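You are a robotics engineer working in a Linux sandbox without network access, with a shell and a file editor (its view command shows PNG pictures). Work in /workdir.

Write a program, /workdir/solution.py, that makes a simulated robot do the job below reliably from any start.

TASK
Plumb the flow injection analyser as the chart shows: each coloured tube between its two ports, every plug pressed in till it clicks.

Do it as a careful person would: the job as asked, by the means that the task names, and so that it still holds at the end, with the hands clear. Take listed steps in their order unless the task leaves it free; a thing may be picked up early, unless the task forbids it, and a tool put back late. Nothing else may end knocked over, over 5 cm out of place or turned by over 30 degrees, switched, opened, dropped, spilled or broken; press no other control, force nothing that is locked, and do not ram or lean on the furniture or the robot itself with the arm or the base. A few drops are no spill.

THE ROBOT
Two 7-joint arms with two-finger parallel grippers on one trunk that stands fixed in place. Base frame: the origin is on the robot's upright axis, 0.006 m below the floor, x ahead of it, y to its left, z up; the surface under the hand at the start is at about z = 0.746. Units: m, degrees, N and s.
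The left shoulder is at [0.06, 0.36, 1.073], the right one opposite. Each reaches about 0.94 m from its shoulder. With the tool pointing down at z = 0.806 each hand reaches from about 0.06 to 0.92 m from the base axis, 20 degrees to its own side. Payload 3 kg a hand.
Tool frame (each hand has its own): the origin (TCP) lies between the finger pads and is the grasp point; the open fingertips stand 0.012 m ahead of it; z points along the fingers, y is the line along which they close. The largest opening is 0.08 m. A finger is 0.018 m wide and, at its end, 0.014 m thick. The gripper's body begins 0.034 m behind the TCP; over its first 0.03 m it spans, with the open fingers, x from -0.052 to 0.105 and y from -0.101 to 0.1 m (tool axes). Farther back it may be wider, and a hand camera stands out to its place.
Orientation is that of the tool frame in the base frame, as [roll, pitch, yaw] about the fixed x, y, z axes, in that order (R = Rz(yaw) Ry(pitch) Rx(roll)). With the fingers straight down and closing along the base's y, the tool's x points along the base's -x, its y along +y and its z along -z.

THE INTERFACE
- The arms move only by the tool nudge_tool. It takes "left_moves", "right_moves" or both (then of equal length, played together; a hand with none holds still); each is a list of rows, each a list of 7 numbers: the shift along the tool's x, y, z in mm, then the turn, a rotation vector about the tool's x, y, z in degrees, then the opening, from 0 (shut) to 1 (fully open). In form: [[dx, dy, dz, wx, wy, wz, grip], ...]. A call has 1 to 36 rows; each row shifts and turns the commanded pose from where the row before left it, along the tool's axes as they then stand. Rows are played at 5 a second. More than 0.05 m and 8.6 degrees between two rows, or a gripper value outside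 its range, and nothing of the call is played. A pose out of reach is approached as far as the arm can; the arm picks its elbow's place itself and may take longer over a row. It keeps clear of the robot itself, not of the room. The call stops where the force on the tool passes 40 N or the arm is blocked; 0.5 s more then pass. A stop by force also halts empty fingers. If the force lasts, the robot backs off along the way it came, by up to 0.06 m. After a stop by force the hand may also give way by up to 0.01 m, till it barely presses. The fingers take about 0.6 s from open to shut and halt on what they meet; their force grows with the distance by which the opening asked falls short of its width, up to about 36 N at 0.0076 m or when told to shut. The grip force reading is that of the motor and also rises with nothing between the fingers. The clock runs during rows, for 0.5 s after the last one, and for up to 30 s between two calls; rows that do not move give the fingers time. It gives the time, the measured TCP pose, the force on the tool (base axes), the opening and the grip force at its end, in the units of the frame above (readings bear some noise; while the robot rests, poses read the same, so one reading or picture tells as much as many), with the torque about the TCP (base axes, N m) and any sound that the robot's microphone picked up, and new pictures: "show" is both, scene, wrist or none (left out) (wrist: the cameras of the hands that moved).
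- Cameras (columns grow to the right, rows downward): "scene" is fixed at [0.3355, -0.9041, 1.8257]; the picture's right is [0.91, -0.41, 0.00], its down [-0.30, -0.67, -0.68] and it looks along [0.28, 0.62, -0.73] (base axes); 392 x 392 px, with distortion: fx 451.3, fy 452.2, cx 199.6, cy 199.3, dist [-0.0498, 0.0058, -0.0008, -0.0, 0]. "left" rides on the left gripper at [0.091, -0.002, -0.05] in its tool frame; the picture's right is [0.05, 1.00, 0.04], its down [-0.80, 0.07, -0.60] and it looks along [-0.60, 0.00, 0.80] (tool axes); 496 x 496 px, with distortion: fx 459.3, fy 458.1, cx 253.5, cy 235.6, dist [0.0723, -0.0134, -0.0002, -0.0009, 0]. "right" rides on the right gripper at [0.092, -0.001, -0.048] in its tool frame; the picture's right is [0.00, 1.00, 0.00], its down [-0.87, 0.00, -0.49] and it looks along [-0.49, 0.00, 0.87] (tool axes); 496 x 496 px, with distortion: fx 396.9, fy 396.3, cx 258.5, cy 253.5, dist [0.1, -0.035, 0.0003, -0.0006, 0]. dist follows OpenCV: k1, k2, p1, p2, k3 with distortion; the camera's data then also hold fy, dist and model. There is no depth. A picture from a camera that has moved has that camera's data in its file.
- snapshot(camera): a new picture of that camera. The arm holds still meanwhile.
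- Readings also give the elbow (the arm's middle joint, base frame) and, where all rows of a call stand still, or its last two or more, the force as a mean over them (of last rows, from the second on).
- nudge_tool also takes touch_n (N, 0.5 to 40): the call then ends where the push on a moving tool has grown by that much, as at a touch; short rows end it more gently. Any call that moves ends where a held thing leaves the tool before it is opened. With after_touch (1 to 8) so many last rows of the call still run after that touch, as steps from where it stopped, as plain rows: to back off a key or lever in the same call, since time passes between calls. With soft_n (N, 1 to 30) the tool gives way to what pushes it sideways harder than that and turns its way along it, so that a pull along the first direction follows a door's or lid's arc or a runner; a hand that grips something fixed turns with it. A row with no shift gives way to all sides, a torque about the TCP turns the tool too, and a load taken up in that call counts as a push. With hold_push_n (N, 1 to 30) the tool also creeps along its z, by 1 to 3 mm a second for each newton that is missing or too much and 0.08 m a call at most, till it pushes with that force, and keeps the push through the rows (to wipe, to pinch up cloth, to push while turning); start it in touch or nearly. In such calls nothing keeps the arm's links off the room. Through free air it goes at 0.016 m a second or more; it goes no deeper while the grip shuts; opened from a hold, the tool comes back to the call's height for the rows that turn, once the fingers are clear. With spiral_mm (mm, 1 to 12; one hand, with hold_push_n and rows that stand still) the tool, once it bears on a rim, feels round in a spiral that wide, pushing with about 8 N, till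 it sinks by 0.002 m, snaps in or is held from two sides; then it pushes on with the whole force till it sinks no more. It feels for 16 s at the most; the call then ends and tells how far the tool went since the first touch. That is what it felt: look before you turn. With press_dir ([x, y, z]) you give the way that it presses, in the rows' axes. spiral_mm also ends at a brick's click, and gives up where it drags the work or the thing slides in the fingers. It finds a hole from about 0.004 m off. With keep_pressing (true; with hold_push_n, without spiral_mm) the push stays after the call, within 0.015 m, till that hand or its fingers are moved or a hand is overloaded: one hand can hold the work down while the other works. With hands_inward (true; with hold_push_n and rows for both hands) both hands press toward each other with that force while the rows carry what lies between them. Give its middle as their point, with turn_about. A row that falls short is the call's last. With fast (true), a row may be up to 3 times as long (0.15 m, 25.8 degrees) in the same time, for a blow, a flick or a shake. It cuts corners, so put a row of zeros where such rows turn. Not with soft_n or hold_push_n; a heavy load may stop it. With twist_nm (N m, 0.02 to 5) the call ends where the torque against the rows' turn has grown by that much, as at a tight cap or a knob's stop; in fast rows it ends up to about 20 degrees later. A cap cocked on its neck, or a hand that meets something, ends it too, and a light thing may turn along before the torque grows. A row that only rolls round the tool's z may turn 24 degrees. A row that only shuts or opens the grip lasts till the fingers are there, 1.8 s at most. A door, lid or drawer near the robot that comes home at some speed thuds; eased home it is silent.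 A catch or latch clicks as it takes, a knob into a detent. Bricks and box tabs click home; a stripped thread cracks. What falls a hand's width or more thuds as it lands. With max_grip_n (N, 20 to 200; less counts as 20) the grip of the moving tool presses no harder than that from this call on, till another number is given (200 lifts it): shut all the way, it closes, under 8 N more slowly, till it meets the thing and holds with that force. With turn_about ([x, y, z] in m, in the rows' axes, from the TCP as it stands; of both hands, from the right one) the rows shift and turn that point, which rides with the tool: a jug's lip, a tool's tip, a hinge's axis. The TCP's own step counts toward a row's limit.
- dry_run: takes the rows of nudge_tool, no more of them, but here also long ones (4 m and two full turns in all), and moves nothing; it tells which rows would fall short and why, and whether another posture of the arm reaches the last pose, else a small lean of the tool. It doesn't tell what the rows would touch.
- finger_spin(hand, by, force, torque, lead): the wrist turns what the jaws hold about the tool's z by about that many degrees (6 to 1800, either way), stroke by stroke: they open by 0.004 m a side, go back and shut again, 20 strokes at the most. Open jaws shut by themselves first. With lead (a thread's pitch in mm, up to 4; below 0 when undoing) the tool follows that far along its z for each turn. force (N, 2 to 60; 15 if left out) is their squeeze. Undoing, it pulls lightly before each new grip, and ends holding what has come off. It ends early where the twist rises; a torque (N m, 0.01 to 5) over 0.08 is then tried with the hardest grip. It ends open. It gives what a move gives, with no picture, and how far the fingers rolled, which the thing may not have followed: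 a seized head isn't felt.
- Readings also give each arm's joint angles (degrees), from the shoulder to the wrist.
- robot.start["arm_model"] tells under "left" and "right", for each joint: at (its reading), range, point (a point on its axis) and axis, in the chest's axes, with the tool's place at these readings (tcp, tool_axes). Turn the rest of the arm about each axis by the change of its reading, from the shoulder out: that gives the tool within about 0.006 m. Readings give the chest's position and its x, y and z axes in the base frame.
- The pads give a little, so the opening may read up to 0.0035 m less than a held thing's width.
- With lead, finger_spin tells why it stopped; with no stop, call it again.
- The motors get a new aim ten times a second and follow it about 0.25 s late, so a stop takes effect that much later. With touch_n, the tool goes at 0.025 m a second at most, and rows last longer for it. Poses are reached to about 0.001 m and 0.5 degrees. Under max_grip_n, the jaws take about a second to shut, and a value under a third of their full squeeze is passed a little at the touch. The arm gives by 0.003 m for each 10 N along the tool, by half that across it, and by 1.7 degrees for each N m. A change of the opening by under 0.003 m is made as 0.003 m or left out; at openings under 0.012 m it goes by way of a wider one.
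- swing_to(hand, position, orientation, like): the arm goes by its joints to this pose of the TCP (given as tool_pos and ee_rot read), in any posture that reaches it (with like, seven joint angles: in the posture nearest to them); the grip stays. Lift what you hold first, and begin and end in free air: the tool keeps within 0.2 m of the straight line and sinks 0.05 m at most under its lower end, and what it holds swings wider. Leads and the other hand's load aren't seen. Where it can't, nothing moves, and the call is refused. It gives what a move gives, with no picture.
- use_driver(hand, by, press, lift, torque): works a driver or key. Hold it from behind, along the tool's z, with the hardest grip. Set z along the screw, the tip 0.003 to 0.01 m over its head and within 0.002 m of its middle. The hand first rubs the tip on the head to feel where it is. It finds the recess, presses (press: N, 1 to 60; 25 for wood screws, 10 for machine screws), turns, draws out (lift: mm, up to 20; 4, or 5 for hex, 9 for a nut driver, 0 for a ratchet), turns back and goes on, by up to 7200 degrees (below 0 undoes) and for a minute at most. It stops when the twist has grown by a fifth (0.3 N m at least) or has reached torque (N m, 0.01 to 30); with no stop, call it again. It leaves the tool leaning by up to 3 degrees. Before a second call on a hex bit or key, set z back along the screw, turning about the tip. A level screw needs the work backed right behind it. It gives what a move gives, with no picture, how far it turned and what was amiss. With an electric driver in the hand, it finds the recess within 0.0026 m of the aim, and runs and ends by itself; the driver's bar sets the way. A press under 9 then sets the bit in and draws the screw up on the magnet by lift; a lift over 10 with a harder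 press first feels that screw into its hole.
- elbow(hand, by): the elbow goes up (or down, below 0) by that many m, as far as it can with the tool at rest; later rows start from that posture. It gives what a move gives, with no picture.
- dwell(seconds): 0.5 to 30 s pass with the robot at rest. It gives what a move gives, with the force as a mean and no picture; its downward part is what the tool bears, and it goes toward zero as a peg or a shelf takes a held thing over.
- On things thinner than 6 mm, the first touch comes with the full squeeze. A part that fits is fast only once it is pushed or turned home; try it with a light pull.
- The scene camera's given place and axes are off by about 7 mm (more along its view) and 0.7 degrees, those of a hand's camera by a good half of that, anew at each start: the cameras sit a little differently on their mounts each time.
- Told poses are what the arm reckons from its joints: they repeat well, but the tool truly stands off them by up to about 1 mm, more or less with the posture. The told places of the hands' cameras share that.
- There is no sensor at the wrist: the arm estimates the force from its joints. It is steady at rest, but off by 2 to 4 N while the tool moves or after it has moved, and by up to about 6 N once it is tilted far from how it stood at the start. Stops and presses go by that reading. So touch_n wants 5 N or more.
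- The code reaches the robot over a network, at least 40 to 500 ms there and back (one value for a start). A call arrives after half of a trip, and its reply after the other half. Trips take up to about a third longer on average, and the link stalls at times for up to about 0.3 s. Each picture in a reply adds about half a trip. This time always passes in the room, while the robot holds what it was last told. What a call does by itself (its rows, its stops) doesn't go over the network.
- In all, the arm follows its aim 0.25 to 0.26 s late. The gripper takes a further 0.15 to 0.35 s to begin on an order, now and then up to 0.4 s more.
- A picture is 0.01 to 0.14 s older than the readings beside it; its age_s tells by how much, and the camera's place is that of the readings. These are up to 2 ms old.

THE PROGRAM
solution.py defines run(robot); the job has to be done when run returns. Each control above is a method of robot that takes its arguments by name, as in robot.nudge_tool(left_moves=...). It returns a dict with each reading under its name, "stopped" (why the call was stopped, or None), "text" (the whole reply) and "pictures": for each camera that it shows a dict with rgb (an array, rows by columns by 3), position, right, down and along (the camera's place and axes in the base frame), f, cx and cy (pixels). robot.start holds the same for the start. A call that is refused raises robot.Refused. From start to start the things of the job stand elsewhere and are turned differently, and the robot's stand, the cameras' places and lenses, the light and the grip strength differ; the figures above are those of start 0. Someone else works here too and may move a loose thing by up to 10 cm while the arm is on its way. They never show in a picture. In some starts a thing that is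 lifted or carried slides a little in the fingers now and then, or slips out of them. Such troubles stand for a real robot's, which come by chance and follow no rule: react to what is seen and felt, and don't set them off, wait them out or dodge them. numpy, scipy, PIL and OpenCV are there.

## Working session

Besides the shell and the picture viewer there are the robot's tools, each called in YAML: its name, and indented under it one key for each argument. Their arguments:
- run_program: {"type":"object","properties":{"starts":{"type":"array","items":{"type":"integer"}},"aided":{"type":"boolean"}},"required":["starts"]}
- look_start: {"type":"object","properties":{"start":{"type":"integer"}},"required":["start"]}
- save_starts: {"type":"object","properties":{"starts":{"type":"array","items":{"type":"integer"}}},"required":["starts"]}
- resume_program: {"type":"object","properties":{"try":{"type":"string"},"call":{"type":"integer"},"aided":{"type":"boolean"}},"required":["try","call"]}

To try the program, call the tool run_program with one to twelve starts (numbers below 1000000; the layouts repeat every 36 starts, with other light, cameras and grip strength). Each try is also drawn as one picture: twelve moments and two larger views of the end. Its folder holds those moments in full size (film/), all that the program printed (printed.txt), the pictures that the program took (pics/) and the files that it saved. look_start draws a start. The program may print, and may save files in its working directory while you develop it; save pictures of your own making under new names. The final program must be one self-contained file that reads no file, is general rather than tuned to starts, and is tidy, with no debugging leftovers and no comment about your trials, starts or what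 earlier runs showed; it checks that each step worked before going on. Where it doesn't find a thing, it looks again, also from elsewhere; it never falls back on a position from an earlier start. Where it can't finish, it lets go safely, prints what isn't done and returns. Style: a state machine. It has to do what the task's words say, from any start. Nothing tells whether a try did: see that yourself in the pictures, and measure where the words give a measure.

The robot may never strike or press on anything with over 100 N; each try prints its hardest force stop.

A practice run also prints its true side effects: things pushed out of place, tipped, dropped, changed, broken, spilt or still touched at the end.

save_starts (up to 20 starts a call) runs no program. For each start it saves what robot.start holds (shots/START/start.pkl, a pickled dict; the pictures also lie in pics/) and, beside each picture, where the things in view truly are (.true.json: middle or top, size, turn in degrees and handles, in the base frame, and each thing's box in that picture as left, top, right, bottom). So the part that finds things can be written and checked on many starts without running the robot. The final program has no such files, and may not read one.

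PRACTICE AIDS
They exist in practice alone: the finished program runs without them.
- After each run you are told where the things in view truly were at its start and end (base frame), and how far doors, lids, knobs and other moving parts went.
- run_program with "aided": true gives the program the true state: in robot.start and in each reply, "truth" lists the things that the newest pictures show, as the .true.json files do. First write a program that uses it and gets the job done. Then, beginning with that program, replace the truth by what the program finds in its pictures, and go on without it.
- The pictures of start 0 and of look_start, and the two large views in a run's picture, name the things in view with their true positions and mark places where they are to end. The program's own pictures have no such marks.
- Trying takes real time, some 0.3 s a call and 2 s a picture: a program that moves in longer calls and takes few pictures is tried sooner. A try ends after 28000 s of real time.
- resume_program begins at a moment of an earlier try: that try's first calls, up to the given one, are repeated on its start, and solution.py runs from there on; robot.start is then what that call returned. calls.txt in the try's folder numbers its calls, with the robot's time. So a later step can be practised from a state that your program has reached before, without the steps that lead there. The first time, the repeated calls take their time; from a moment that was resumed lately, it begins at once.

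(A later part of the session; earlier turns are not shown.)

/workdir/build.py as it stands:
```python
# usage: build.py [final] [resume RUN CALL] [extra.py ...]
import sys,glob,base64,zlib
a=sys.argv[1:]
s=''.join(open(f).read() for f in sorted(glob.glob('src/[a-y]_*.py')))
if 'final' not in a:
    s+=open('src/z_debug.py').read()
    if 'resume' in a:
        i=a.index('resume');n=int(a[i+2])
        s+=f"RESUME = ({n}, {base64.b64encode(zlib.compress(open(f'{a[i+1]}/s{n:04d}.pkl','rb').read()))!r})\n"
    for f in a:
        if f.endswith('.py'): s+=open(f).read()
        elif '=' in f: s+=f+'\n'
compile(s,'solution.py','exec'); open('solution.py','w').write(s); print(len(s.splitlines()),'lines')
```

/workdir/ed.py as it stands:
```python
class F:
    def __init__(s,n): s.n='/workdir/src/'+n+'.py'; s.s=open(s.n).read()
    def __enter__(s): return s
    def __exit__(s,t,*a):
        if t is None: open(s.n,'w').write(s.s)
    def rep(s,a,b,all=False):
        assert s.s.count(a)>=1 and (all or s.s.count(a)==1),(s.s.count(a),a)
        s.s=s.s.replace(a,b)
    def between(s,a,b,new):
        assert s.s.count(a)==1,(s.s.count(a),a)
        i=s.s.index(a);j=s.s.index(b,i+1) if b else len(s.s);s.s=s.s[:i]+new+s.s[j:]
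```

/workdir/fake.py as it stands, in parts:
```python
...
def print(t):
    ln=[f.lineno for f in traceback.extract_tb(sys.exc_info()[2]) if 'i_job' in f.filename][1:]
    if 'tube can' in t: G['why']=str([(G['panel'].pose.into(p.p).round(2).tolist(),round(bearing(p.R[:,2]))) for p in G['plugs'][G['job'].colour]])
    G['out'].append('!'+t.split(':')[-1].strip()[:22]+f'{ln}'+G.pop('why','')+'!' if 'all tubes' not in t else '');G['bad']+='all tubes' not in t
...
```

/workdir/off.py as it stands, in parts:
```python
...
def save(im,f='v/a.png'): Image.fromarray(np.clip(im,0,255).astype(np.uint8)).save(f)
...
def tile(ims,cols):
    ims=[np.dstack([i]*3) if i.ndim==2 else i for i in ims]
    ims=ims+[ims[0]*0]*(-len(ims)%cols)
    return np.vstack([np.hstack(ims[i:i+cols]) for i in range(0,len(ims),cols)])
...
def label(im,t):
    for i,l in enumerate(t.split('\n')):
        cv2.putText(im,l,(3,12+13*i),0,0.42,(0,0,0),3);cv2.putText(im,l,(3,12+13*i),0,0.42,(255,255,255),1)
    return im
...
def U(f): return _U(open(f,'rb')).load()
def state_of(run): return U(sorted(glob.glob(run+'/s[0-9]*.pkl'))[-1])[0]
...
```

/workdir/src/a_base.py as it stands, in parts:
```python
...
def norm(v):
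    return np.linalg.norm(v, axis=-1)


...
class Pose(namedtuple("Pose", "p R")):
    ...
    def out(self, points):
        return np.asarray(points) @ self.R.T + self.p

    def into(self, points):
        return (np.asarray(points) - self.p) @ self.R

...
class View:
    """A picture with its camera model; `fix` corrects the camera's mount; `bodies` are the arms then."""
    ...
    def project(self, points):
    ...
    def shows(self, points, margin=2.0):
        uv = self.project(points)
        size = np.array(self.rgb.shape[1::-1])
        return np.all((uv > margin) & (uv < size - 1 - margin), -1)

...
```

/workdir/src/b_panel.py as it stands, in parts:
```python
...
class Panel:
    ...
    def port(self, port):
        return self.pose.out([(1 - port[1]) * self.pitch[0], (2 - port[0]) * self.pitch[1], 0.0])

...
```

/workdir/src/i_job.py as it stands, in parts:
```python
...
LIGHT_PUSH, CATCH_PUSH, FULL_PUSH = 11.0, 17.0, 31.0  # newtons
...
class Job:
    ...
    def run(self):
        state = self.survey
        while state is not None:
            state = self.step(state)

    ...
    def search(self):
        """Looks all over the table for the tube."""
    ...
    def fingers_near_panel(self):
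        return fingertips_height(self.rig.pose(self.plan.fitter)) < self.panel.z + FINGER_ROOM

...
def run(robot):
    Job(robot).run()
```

View /workdir/v/e0.png

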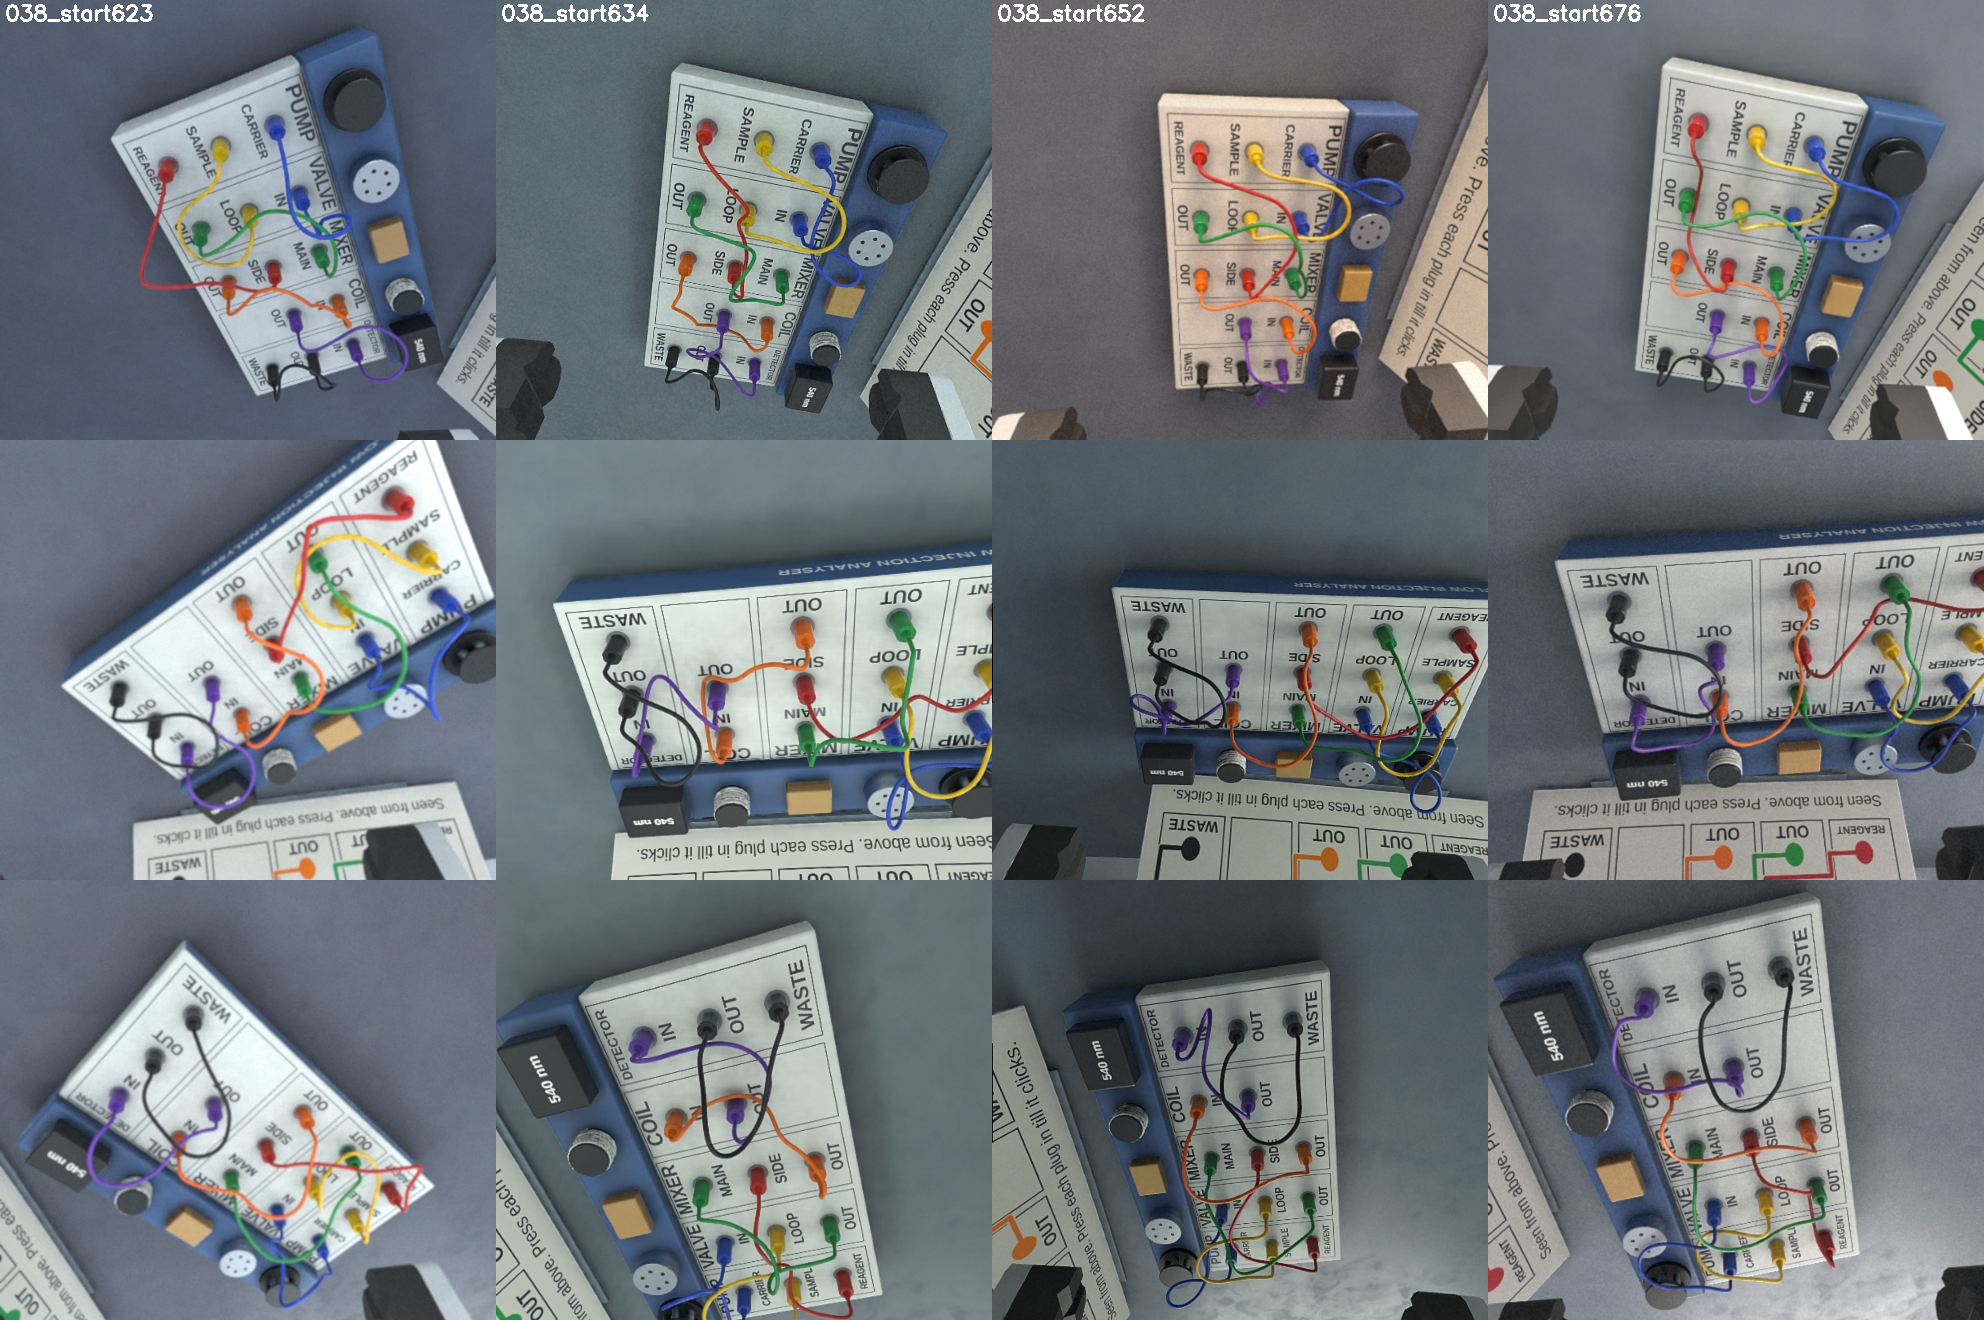

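View /workdir/v/e1.png

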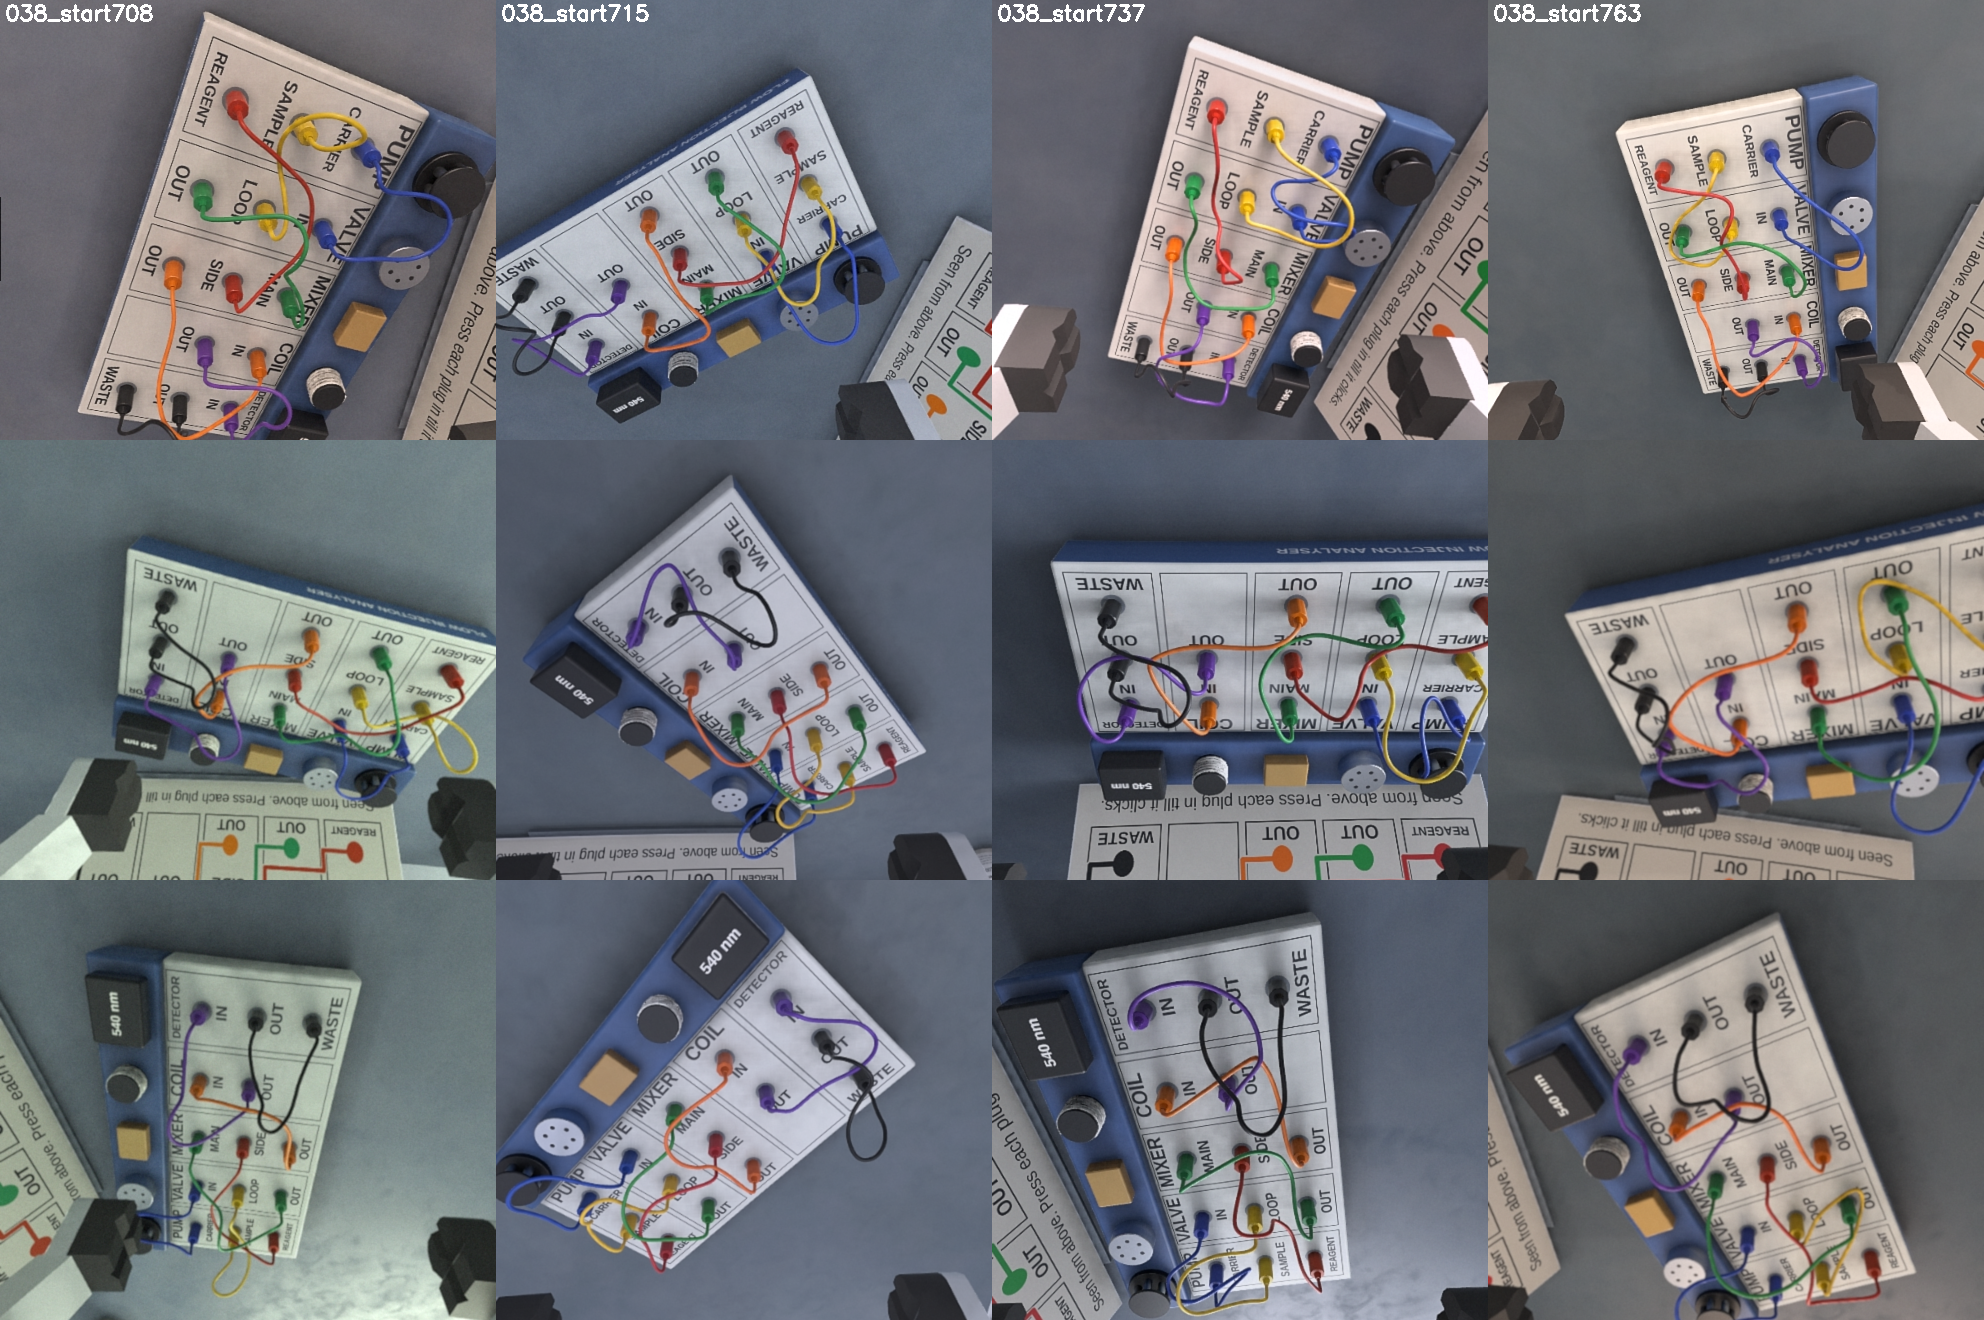

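View /workdir/v/e2.png

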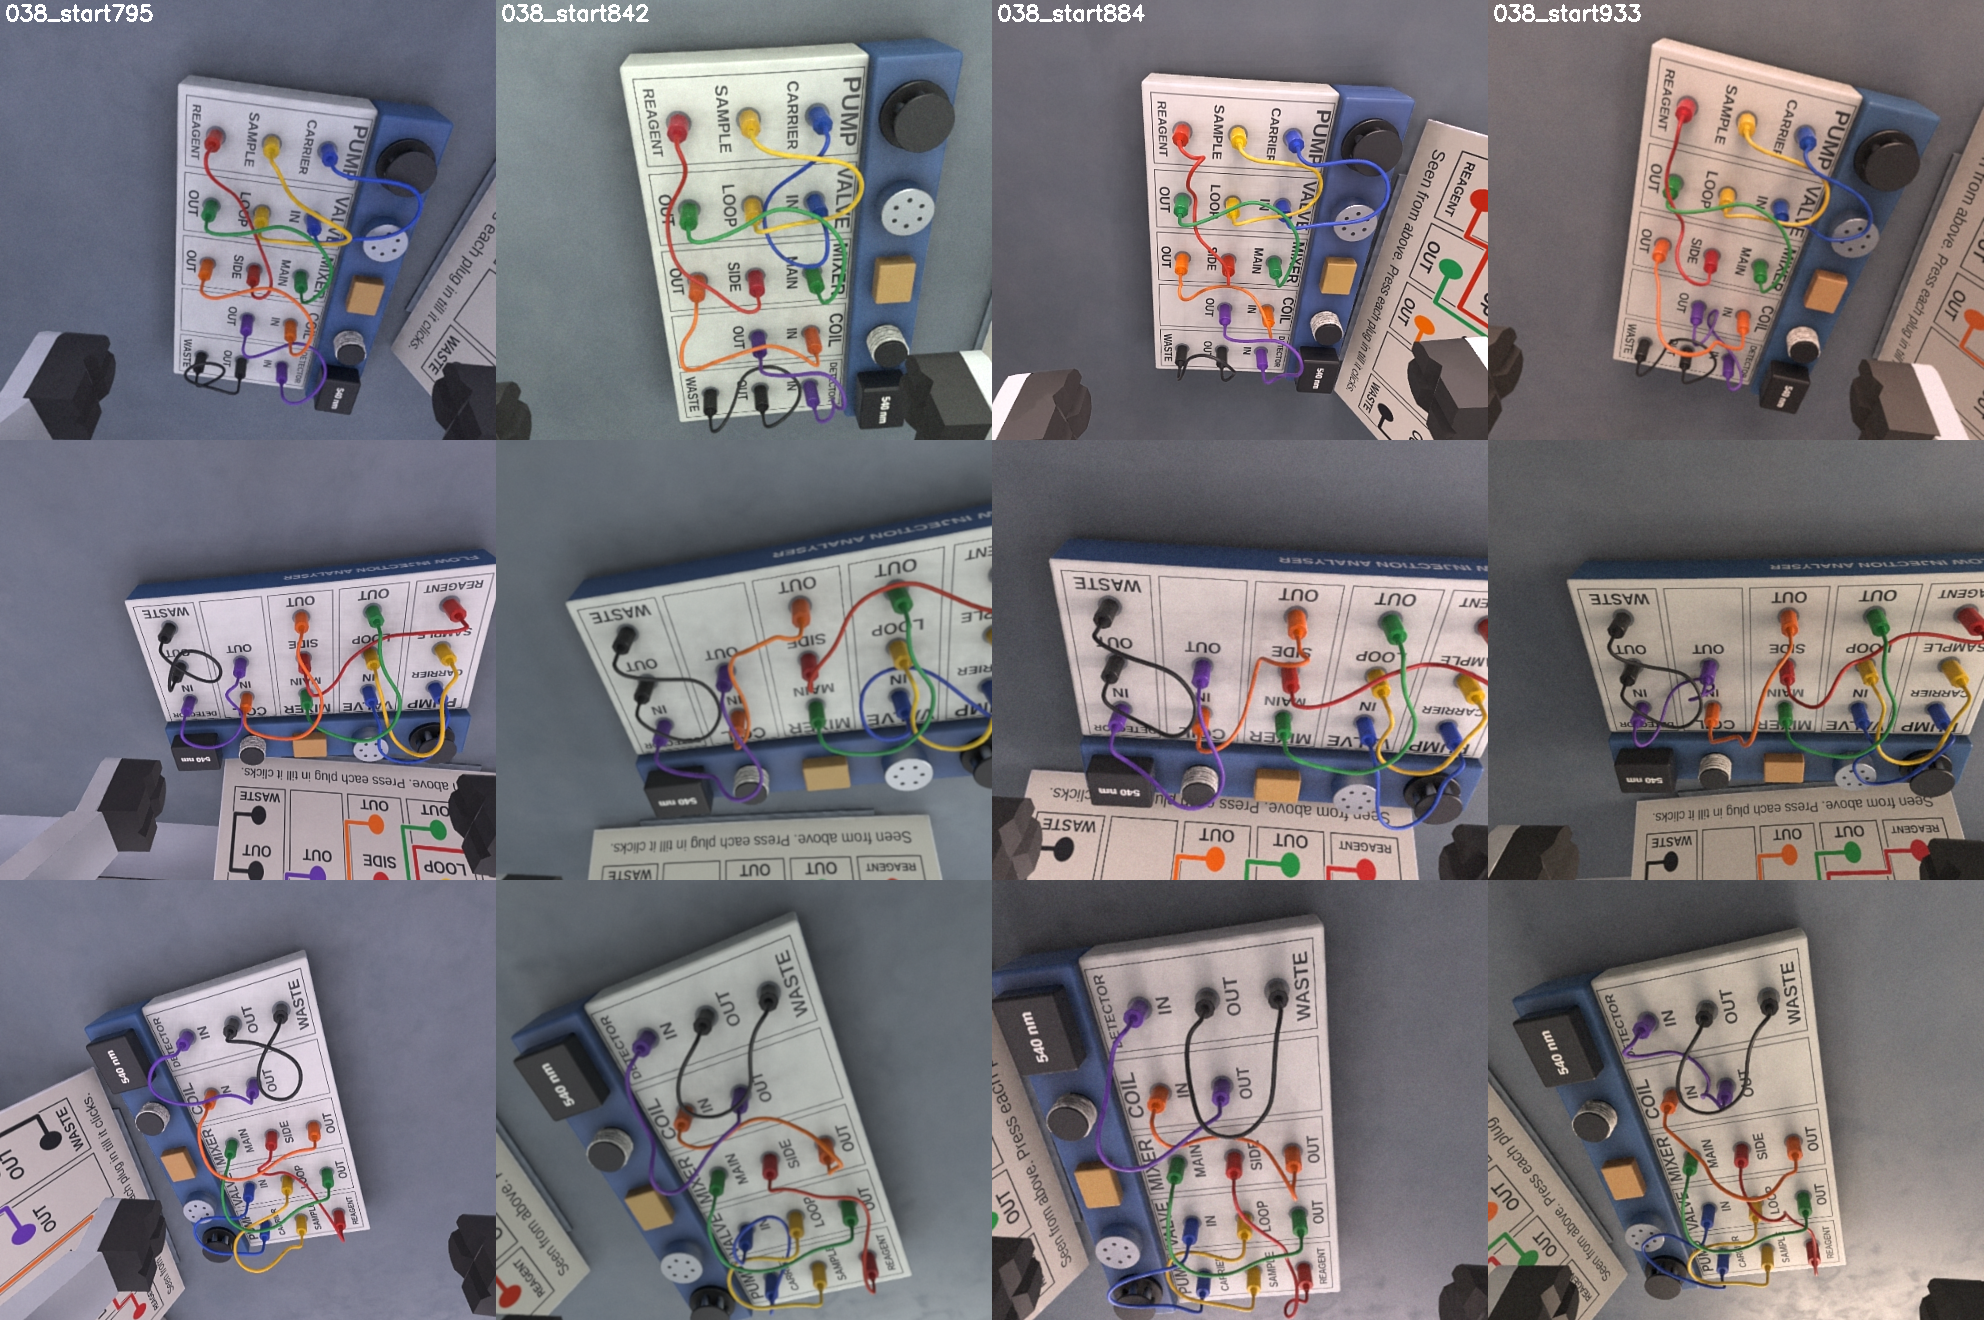

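```bash
cd /workdir && cat > t_z.py <<'E'
exec(open('off.py').read())
from multiprocessing import Pool
def one(run):
    if '035_start47' in run or not glob.glob(run+'/s0*.pkl'): return []
    st=state_of(run);p=st['panel']
    if p is None: return []
    snaps=[];col=None
    for l in open(run+'/log.txt'):
        if l.startswith('=='): col=l.split()[1]
        if 'heard' in l and 'snap' in l: snaps.append((int(re.match(r'#(\d+)',l)[1]),col))
    H={}
    for f in sorted(glob.glob(run+'/v[0-9]*.pkl')):
        v=U(f)
        for t in v.truth or []:
            if 'luer' in t['name'] and t.get('tilt',90)<15:
                c=t['name'].split()[0]
                for q in st['progress'].get(c,[]):
                    d=np.array(t['centre'])-p.port(q)
                    if norm(d[:2])<.008 and d[2]<.013: H.setdefault((c,q),[]).append((v.n,t['centre'][2],t.get('tilt')))
    if len(H)<6: return []
    m=np.median([h[-1][1] for h in H.values()])
    return [(run[5:],k,round(1000*(h[0][1]-m),1),round(1000*(h[-1][1]-m),1),h[0][0],h[-1][2]) for k,h in H.items()]
rows=sum(Pool(2).map(one,sorted(sum((glob.glob(f'runs/{r}_*') for r in sys.argv[1:]),[]))),[])
print(len(rows),sorted(Counter(float(r[3]) for r in rows).items()))
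for r in rows:
    if r[3]>1.4 or r[2]>1.4: print(r)
E
export OMP_NUM_THREADS=1; timeout 500 python t_z.py 020 021 022 023 025 026 027 028 034 035; python - <<'E'
exec(open('/workdir/off.py').read())
import json
r='runs/038_start737/pics';out=[]
P=np.array([0.74,0.051,0.800])
for f in sorted(glob.glob(r+'/*.json'),key=lambda f:int(os.path.basename(f).split('_')[0])):
    if 'true' in f: continue
    n=int(os.path.basename(f).split('_')[0]);j=json.load(open(f))
    if n<640 or 'position' not in j: continue
    j['rgb']=np.array(Image.open(f[:-5]+'.png').convert('RGB'));v=View(j,'left',np.zeros(6))
    d=norm(v.eye.p-P)
    if v.shows(P,10) and v.eye.into(P)[2]>0 and d<.27:
        c=v.project(P);half=0.035*v.focal[0]/d;k=150/half
        im=cv2.warpAffine(v.rgb,np.array([[k,0,150-k*c[0]],[0,k,150-k*c[1]]]),(300,300),flags=cv2.INTER_CUBIC)[::-1,::-1].copy()
        out.append(label(im,os.path.basename(f)[:-5]))
print(len(out));save(tile(out[:30],6))
E
```

```text
692 [(-1.0, 52), (-0.5, 5), (0.0, 479), (0.5, 5), (1.0, 148), (2.0, 3)]
('020_start20', ('purple', (3, 1)), np.float64(2.0), np.float64(2.0), 762, 1)
('027_start32', ('orange', (3, 0)), np.float64(2.0), np.float64(2.0), 679, 0)
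('028_start49', ('green', (2, 0)), np.float64(2.0), np.float64(2.0), 573, 0)
18
```

View /workdir/v/a.png

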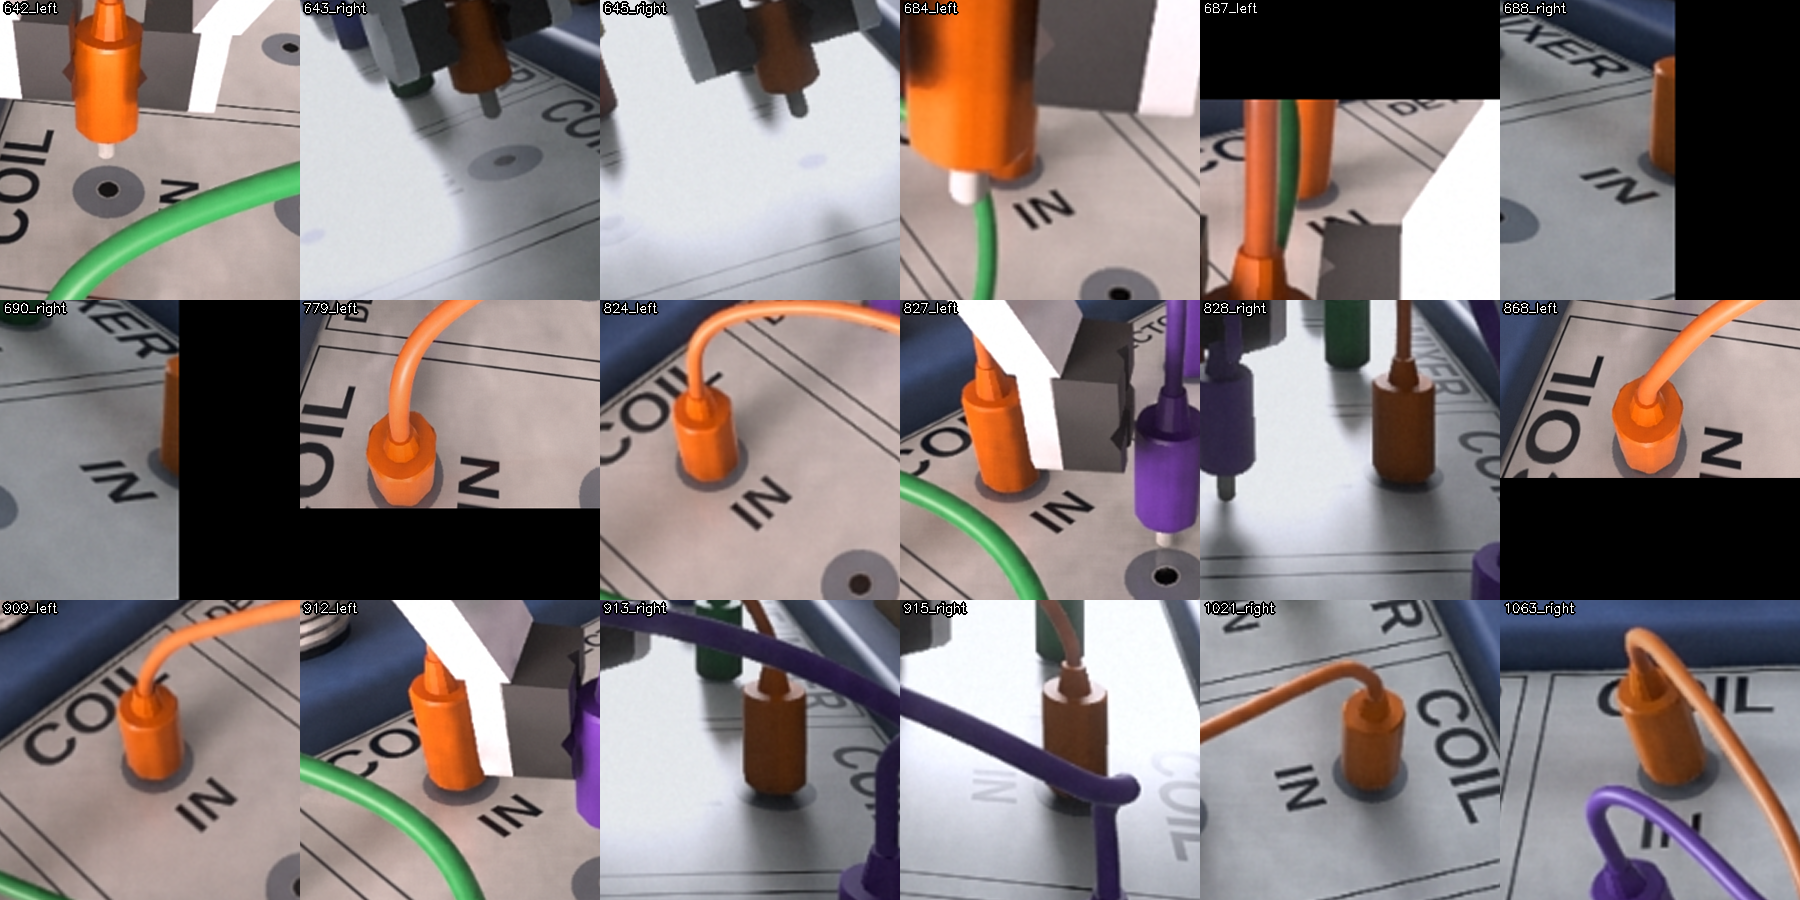

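```bash
cd /workdir && cat > t_z2.py <<'E'
import re,sys,glob
def presses(run):
    out=[];cur=None
    for l in open(run+'/log.txt'):
        if l.startswith('=='):
            p=l.split();cur=None
            if p[2]=='press': cur=[];out.append((p[1],int(p[5]),cur))
        elif cur is not None:
            if l.startswith('#'): cur.append(dict(snap='snap' in l))
            elif 'to port' in l: cur[-1]['d']=float(re.search(r'\[(.*?)\]',l)[1].split()[2]); m=re.search(r'room (\S+)',l);cur[-1]['room']=m and float(m[1])
            elif ' F[' in l and cur: cur[-1]['F']=float(re.search(r' F\[(.*?)\]',l)[1].split(',')[2])
    return out
if __name__=='__main__':
  for r,cs in (('020_start20',['purple']),('027_start32',['orange']),('028_start49',['green']),('034_start22',['blue','yellow','red']),('035_start88',['blue','yellow','red'])):
    for c,n,p in presses('runs/'+r):
        if c in cs: print(r,c,n,' '.join(f"{x.get('d')}/{x.get('F')}{'*'*x['snap']}" for x in p[2:]),p[-1].get('room'))
E
python t_z2.py
```

```text
020_start20 purple 685 0.31/2.6 1.01/4.6 1.31/5.4 2.11/7.4 2.51/11.4 3.51/14.5 3.71/15.3 4.31/19.3 6.31/18.2 8.81/18.8* 8.81/0.7 None
020_start20 purple 725 0.56/3.4 0.55/8.6 0.55/12.8 0.55/2.2 None
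020_start20 purple 741 0.96/3.7 1.16/4.3 2.15/5.8 2.75/9.6 3.25/12.5 3.85/14.7 4.45/17.6 7.25/16.9* 7.25/0.6 None
027_start32 orange 662 1.19/5.3 1.39/6.3 2.19/7.8 2.69/11.5 3.39/12.7 3.99/15.6 4.49/17.7 7.29/19.1* 7.29/2.6 None
027_start32 orange 699 1.16/3.7 1.76/4.3 2.25/7.3 2.95/10.9 3.75/14.3 4.35/17.2 4.75/19.5 7.85/16.9 9.35/19.3* 9.36/1.7 None
028_start49 green 512 1.02/2.6 1.22/3.6 1.72/6.3 2.92/8.5 3.31/10.6 3.91/13.8 4.41/16.4 5.1/19.7 8.4/17.1* 8.42/-1.5 None
028_start49 green 552 0.42/2.5 0.52/3.3 1.22/6.0 2.32/7.8 3.12/9.5 3.42/12.2 3.72/14.5 4.42/17.5 7.31/17.2* 7.32/-0.1 None
034_start22 blue 120 1.51/5.0 1.71/7.2 2.71/8.6 3.01/11.7 3.61/15.6 4.01/17.7 8.21/16.0* 8.11/3.2 9.2
034_start22 blue 160 1.4/4.9 1.9/8.6 2.2/10.8 3.4/13.3 3.79/15.8 4.09/17.5 8.29/15.8* 8.4/2.7 9.8
034_start22 yellow 232 0.45/1.9 1.64/5.5 2.14/8.9 2.64/12.3 3.44/14.5 3.94/17.0 4.54/19.8 6.34/19.2 8.44/19.5* 8.75/-0.8 8.4
034_start22 yellow 274 1.26/6.2 2.06/8.0 2.96/11.7 3.36/14.2 4.17/16.9 7.37/15.4* 7.46/1.8 9.9
034_start22 red 356 1.2/4.3 1.6/7.4 3.1/9.8 3.6/11.8 3.99/13.9 4.49/17.1 8.28/14.7* 8.31/-0.4 9.1
034_start22 red 396 1.37/4.4 1.37/5.4 1.97/8.3 2.37/11.7 3.37/12.8 3.87/15.2 4.37/18.7 7.77/16.6* 7.77/1.2 9.6
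035_start88 blue 131 1.22/6.5 1.82/10.3 2.32/12.5 3.12/14.8 3.82/17.7 6.41/17.3 8.31/18.2* 8.33/-0.2 9.4
035_start88 blue 172 0.53/7.0 1.22/10.4 2.32/12.1 2.72/14.8 3.41/18.1 6.11/16.3 7.81/18.7* 7.83/0.0 9.9
035_start88 yellow 304 0.73/7.0 1.12/9.6 2.22/11.5 3.02/15.7 3.42/18.1 4.01/20.9 7.81/18.1* 7.83/-0.3 8.6
035_start88 yellow 345 0.21/5.9 1.01/10.4 1.71/13.1 2.21/16.7 3.0/19.7 6.2/18.7* 6.31/0.9 10.4
035_start88 red 439 0.82/7.3 1.92/9.0 2.42/12.1 3.12/14.5 3.92/18.7 7.42/16.5* 7.43/1.3 8.6
035_start88 red 477 1.49/5.4 1.99/8.2 2.99/12.7 3.69/16.0 4.19/18.4 4.78/21.3 8.18/18.7* 8.29/-0.6 9.2
```

```bash
cd /workdir && cat > /tmp/e.py <<'E'
from ed import F
with F('i_job') as f:
    f.rep('''"""Presses straight down till the plug clicks, or gives up if it stands on the rim or on a tube."""''',
          '''"""Presses down till the plug has clicked and sinks no more, or gives up if it stands on the rim or a tube."""''')
    f.rep('''            if rig.clicks > clicks or push > most or past_catch and gain < 0.0009 or self.fingers_near_panel():
''','''            if push > most or past_catch and gain < 0.0009 or self.fingers_near_panel():
''')
    f.rep('''past_catch = push > CATCH_PUSH''','''past_catch = rig.clicks > clicks or push > CATCH_PUSH''')
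E
PYTHONPATH=. python /tmp/e.py; python build.py "STOP=lambda job, n: time.time() - T0 > 3300"
```

```text
2337 lines
```

run_program:
  starts: [737,32,49,88,490,20]
  aided: true

```text
start 737: the program ran to its end; ended at 1495 s after 995 calls; force stops 0; side effects: none; picture: runs/039_start737/film.png
truly, at the start (base frame, m): blue tube middle [0.657, -0.186, 0.751]; blue luer plug middle [0.726, -0.163, 0.755], turned -91.0 degrees; blue luer plug middle [0.725, -0.211, 0.755], turned -91.0 degrees; yellow tube middle [0.498, -0.094, 0.751]; yellow luer plug middle [0.57, -0.091, 0.755], turned -107.0 degrees; yellow luer plug middle [0.556, -0.137, 0.755], turned -107.0 degrees; red tube middle [0.788, 0.383, 0.751]; red luer plug middle [0.859, 0.373, 0.755], turned -117.0 degrees; red luer plug middle [0.837, 0.331, 0.755], turned -117.0 degrees; green tube middle [0.481, 0.324, 0.751]; green luer plug middle [0.529, 0.377, 0.755], turned -62.0 degrees; green luer plug middle [0.552, 0.335, 0.755], turned -62.0 degrees; orange tube middle [0.456, -0.233, 0.751]; orange luer plug middle [0.507, -0.183, 0.755], turned -65.0 degrees; orange luer plug middle [0.527, -0.227, 0.755], turned -65.0 degrees; purple tube middle [0.801, 0.46, 0.751]
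truly, at the end (base frame, m): blue tube middle [0.775, 0.221, 0.862]; blue luer plug middle [0.755, 0.259, 0.802], turned 62.0 degrees; blue luer plug middle [0.753, 0.192, 0.801], turned -69.0 degrees; yellow tube middle [0.698, 0.217, 0.813]; yellow luer plug middle [0.707, 0.26, 0.801], turned 27.0 degrees; yellow luer plug middle [0.705, 0.193, 0.801], turned 52.0 degrees; red tube middle [0.688, 0.198, 0.838]; red luer plug middle [0.659, 0.262, 0.801], turned -18.0 degrees; red luer plug middle [0.702, 0.127, 0.801], turned 34.0 degrees; green tube middle [0.692, 0.136, 0.828]; green luer plug middle [0.657, 0.195, 0.801], turned 110.0 degrees; green luer plug middle [0.75, 0.125, 0.801], turned 52.0 degrees; orange tube middle [0.698, 0.09, 0.854]; orange luer plug middle [0.748, 0.058, 0.801], turned 20.0 degrees; orange luer plug middle [0.655, 0.128, 0.801], turned -159.0 degrees; purple tube middle [0.714, 0.01, 0.835]
all tubes are plumbed (5 setbacks)

start 32: the program ran to its end; ended at 1710 s after 881 calls; force stops 0; side effects: fi black a is still touched; fi black b is still touched; fi black tube is still touched; picture: runs/039_start32/film.png
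truly, at the start (base frame, m): blue tube middle [0.755, -0.272, 0.737]; blue luer plug middle [0.822, -0.245, 0.741], turned -88.0 degrees; blue luer plug middle [0.824, -0.293, 0.741], turned -88.0 degrees; yellow tube middle [0.579, -0.29, 0.737]; yellow luer plug middle [0.651, -0.285, 0.741], turned -106.0 degrees; yellow luer plug middle [0.637, -0.331, 0.741], turned -106.0 degrees; red tube middle [0.765, 0.244, 0.737]; red luer plug middle [0.831, 0.272, 0.741], turned -86.0 degrees; red luer plug middle [0.834, 0.224, 0.741], turned -86.0 degrees; green tube middle [0.634, 0.235, 0.737]; green luer plug middle [0.705, 0.253, 0.741], turned -98.0 degrees; green luer plug middle [0.698, 0.205, 0.741], turned -98.0 degrees; orange tube middle [0.544, -0.415, 0.737]; orange luer plug middle [0.61, -0.387, 0.741], turned -86.0 degrees; orange luer plug middle [0.613, -0.435, 0.741], turned -86.0 degrees; purple tube middle [0.714, 0.32, 0.737]
truly, at the end (base frame, m): yellow tube middle [0.646, 0.01, 0.809]; red tube middle [0.633, -0.012, 0.804]; red luer plug middle [0.615, 0.065, 0.788], turned 105.0 degrees; green luer plug middle [0.629, -0.001, 0.787], turned 58.0 degrees; orange tube middle [0.714, -0.067, 0.824]; purple tube middle [0.755, -0.127, 0.834]; purple luer plug middle [0.705, -0.121, 0.787], turned -41.0 degrees; purple luer plug middle [0.766, -0.176, 0.787], turned 115.0 degrees; black tube middle [0.742, -0.145, 0.871]; black luer plug middle [0.717, -0.088, 0.902], turned -115.0 degrees; black luer plug middle [0.719, -0.187, 0.787], turned 131.0 degrees; flow injection analyser middle [0.719, -0.05, 0.773], turned -78.0 degrees; flow path chart middle [1.039, -0.039, 0.86], turned -86.0 degrees

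start 49: the program ran to its end; ended at 1425 s after 945 calls; force stops 0; side effects: none; picture: runs/039_start49/film.png
truly, at the start (base frame, m): blue tube middle [0.741, -0.323, 0.749]; blue luer plug middle [0.807, -0.291, 0.753], turned -84.0 degrees; blue luer plug middle [0.812, -0.339, 0.753], turned -84.0 degrees; yellow tube middle [0.528, -0.282, 0.749]; yellow luer plug middle [0.6, -0.285, 0.753], turned -112.0 degrees; yellow luer plug middle [0.582, -0.329, 0.753], turned -112.0 degrees; red tube middle [0.675, 0.249, 0.749]; red luer plug middle [0.748, 0.249, 0.753], turned -109.0 degrees; red luer plug middle [0.732, 0.204, 0.753], turned -110.0 degrees; green tube middle [0.589, 0.182, 0.749]; green luer plug middle [0.65, 0.22, 0.753], turned -77.0 degrees; green luer plug middle [0.662, 0.176, 0.753], turned -76.0 degrees; orange tube middle [0.656, -0.339, 0.749]; orange luer plug middle [0.726, -0.32, 0.753], turned -94.0 degrees; orange luer plug middle [0.722, -0.368, 0.753], turned -94.0 degrees; purple tube middle [0.77, 0.327, 0.749]
truly, at the end (base frame, m): blue tube middle [0.817, 0.063, 0.83]; blue luer plug middle [0.782, 0.028, 0.801], turned -149.0 degrees; blue luer plug middle [0.784, 0.097, 0.801], turned 52.0 degrees; yellow tube middle [0.769, 0.061, 0.838]; yellow luer plug middle [0.733, 0.029, 0.801], turned 163.0 degrees; yellow luer plug middle [0.735, 0.098, 0.801], turned 39.0 degrees; red tube middle [0.733, 0.036, 0.835]; red luer plug middle [0.732, -0.04, 0.801], turned 148.0 degrees; red luer plug middle [0.686, 0.099, 0.801], turned 6.0 degrees; green tube middle [0.736, 0.001, 0.849]; green luer plug middle [0.684, 0.03, 0.801], turned 147.0 degrees; green luer plug middle [0.781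, -0.041, 0.801], turned -152.0 degrees; orange tube middle [0.736, -0.066, 0.843]; orange luer plug middle [0.683, -0.039, 0.801], turned 113.0 degrees; orange luer plug middle [0.779, -0.11, 0.801], turned 164.0 degrees; purple tube middle [0.731, -0.145, 0.823]
all tubes are plumbed (0 setbacks)

start 88: the program ran to its end; ended at 1640 s after 1006 calls; force stops 0; side effects: fi black b is still touched; picture: runs/039_start88/film.png
truly, at the start (base frame, m): blue tube middle [0.784, -0.143, 0.733]; blue luer plug middle [0.836, -0.093, 0.737], turned -66.0 degrees; blue luer plug middle [0.856, -0.137, 0.737], turned -66.0 degrees; yellow tube middle [0.646, -0.234, 0.733]; yellow luer plug middle [0.69, -0.178, 0.737], turned -58.0 degrees; yellow luer plug middle [0.716, -0.218, 0.737], turned -58.0 degrees; red tube middle [0.838, 0.255, 0.733]; red luer plug middle [0.907, 0.234, 0.737], turned -126.0 degrees; red luer plug middle [0.878, 0.196, 0.737], turned -126.0 degrees; green tube middle [0.603, 0.358, 0.735]; green luer plug middle [0.674, 0.347, 0.737], turned -118.0 degrees; green luer plug middle [0.652, 0.307, 0.737], turned -118.0 degrees; orange tube middle [0.65, -0.31, 0.733]; orange luer plug middle [0.722, -0.304, 0.737], turned -105.0 degrees; orange luer plug middle [0.709, -0.351, 0.737], turned -105.0 degrees; purple tube middle [0.777, 0.514, 0.733]
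truly, at the end (base frame, m): blue tube middle [0.732, 0.133, 0.796]; blue luer plug middle [0.742, 0.18, 0.783], turned 52.0 degrees; blue luer plug middle [0.715, 0.12, 0.783], turned 52.0 degrees; yellow tube middle [0.7, 0.157, 0.795]; yellow luer plug middle [0.672, 0.139, 0.783], turned -34.0 degrees; yellow luer plug middle [0.699, 0.199, 0.783], turned -19.0 degrees; red tube middle [0.654, 0.149, 0.824]; red luer plug middle [0.645, 0.079, 0.783], turned 86.0 degrees; green tube middle [0.688, 0.122, 0.816]; green luer plug middle [0.688, 0.06, 0.783], turned 124.0 degrees; orange tube middle [0.607, 0.027, 0.82]; orange luer plug middle [0.602, 0.097, 0.783], turned 44.0 degrees; orange luer plug middle [0.662, -0.001, 0.783], turned 34.0 degrees; purple tube middle [0.648, -0.013, 0.83]; purple luer plug middle [0.635, -0.061, 0.783], turned -44.0 degrees; purple luer plug middle [0.619, 0.018, 0.783], turned 110.0 degrees

start 490: the program ran to its end; ended at 1563 s after 970 calls; force stops 0; side effects: none; picture: runs/039_start490/film.png
truly, at the start (base frame, m): blue tube middle [0.801, -0.319, 0.735]; blue luer plug middle [0.845, -0.261, 0.739], turned -56.0 degrees; blue luer plug middle [0.871, -0.301, 0.739], turned -56.0 degrees; yellow tube middle [0.682, -0.293, 0.735]; yellow luer plug middle [0.736, -0.244, 0.739], turned -68.0 degrees; yellow luer plug middle [0.754, -0.289, 0.739], turned -68.0 degrees; red tube middle [0.854, 0.296, 0.735]; red luer plug middle [0.926, 0.292, 0.739], turned -113.0 degrees; red luer plug middle [0.907, 0.248, 0.739], turned -113.0 degrees; green tube middle [0.571, 0.219, 0.735]; green luer plug middle [0.623, 0.269, 0.739], turned -66.0 degrees; green luer plug middle [0.643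, 0.226, 0.739], turned -66.0 degrees; orange tube middle [0.751, -0.442, 0.735]; orange luer plug middle [0.805, -0.394, 0.739], turned -68.0 degrees; orange luer plug middle [0.823, -0.439, 0.739], turned -68.0 degrees; purple tube middle [0.856, 0.41, 0.735]
truly, at the end (base frame, m): blue tube middle [0.822, 0.075, 0.824]; blue luer plug middle [0.794, 0.117, 0.786], turned 136.0 degrees; blue luer plug middle [0.798, 0.05, 0.786], turned 60.0 degrees; yellow tube middle [0.783, 0.079, 0.823]; yellow luer plug middle [0.75, 0.046, 0.786], turned 146.0 degrees; yellow luer plug middle [0.745, 0.114, 0.786], turned 40.0 degrees; red tube middle [0.737, 0.048, 0.827]; red luer plug middle [0.697, 0.111, 0.786], turned -56.0 degrees; red luer plug middle [0.754, -0.021, 0.786], turned 126.0 degrees; green tube middle [0.755, 0.019, 0.835]; green luer plug middle [0.701, 0.043, 0.786], turned 145.0 degrees; green luer plug middle [0.803, -0.018, 0.786], turned -114.0 degrees; orange tube middle [0.752, -0.062, 0.814]; orange luer plug middle [0.807, -0.086, 0.786], turned 176.0 degrees; orange luer plug middle [0.706, -0.025, 0.786], turned 176.0 degrees; purple tube middle [0.779, -0.11, 0.806]
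all tubes are plumbed (0 setbacks)

start 20: the program ran to its end; ended at 1483 s after 989 calls; force stops 0; side effects: none; picture: runs/039_start20/film.png
truly, at the start (base frame, m): blue tube middle [0.759, -0.408, 0.751]; blue luer plug middle [0.827, -0.384, 0.754], turned -90.0 degrees; blue luer plug middle [0.828, -0.432, 0.754], turned -90.0 degrees; yellow tube middle [0.565, -0.372, 0.751]; yellow luer plug middle [0.635, -0.389, 0.754], turned -123.0 degrees; yellow luer plug middle [0.609, -0.429, 0.754], turned -123.0 degrees; red tube middle [0.767, 0.123, 0.751]; red luer plug middle [0.838, 0.136, 0.754], turned -99.0 degrees; red luer plug middle [0.831, 0.089, 0.754], turned -99.0 degrees; green tube middle [0.563, 0.093, 0.751]; green luer plug middle [0.606, 0.151, 0.754], turned -57.0 degrees; green luer plug middle [0.633, 0.11, 0.754], turned -57.0 degrees; orange tube middle [0.573, -0.566, 0.751]; orange luer plug middle [0.626, -0.517, 0.754], turned -67.0 degrees; orange luer plug middle [0.644, -0.562, 0.754], turned -67.0 degrees; purple tube middle [0.722, 0.302, 0.751]
truly, at the end (base frame, m): blue tube middle [0.779, -0.016, 0.842]; blue luer plug middle [0.759, 0.003, 0.801], turned 75.0 degrees; blue luer plug middle [0.76, -0.064, 0.801], turned 99.0 degrees; yellow tube middle [0.747, -0.033, 0.838]; yellow luer plug middle [0.712, -0.064, 0.801], turned 157.0 degrees; yellow luer plug middle [0.711, 0.003, 0.801], turned 34.0 degrees; red tube middle [0.683, -0.057, 0.831]; red luer plug middle [0.712, -0.132, 0.801], turned 39.0 degrees; red luer plug middle [0.663, 0.003, 0.801], turned 73.0 degrees; green tube middle [0.732, -0.074, 0.836]; green luer plug middle [0.76, -0.131, 0.801], turned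 163.0 degrees; green luer plug middle [0.664, -0.065, 0.801], turned 59.0 degrees; orange tube middle [0.71, -0.16, 0.851]; orange luer plug middle [0.761, -0.199, 0.801], turned 168.0 degrees; orange luer plug middle [0.664, -0.132, 0.801], turned 159.0 degrees; purple tube middle [0.724, -0.225, 0.818]
```

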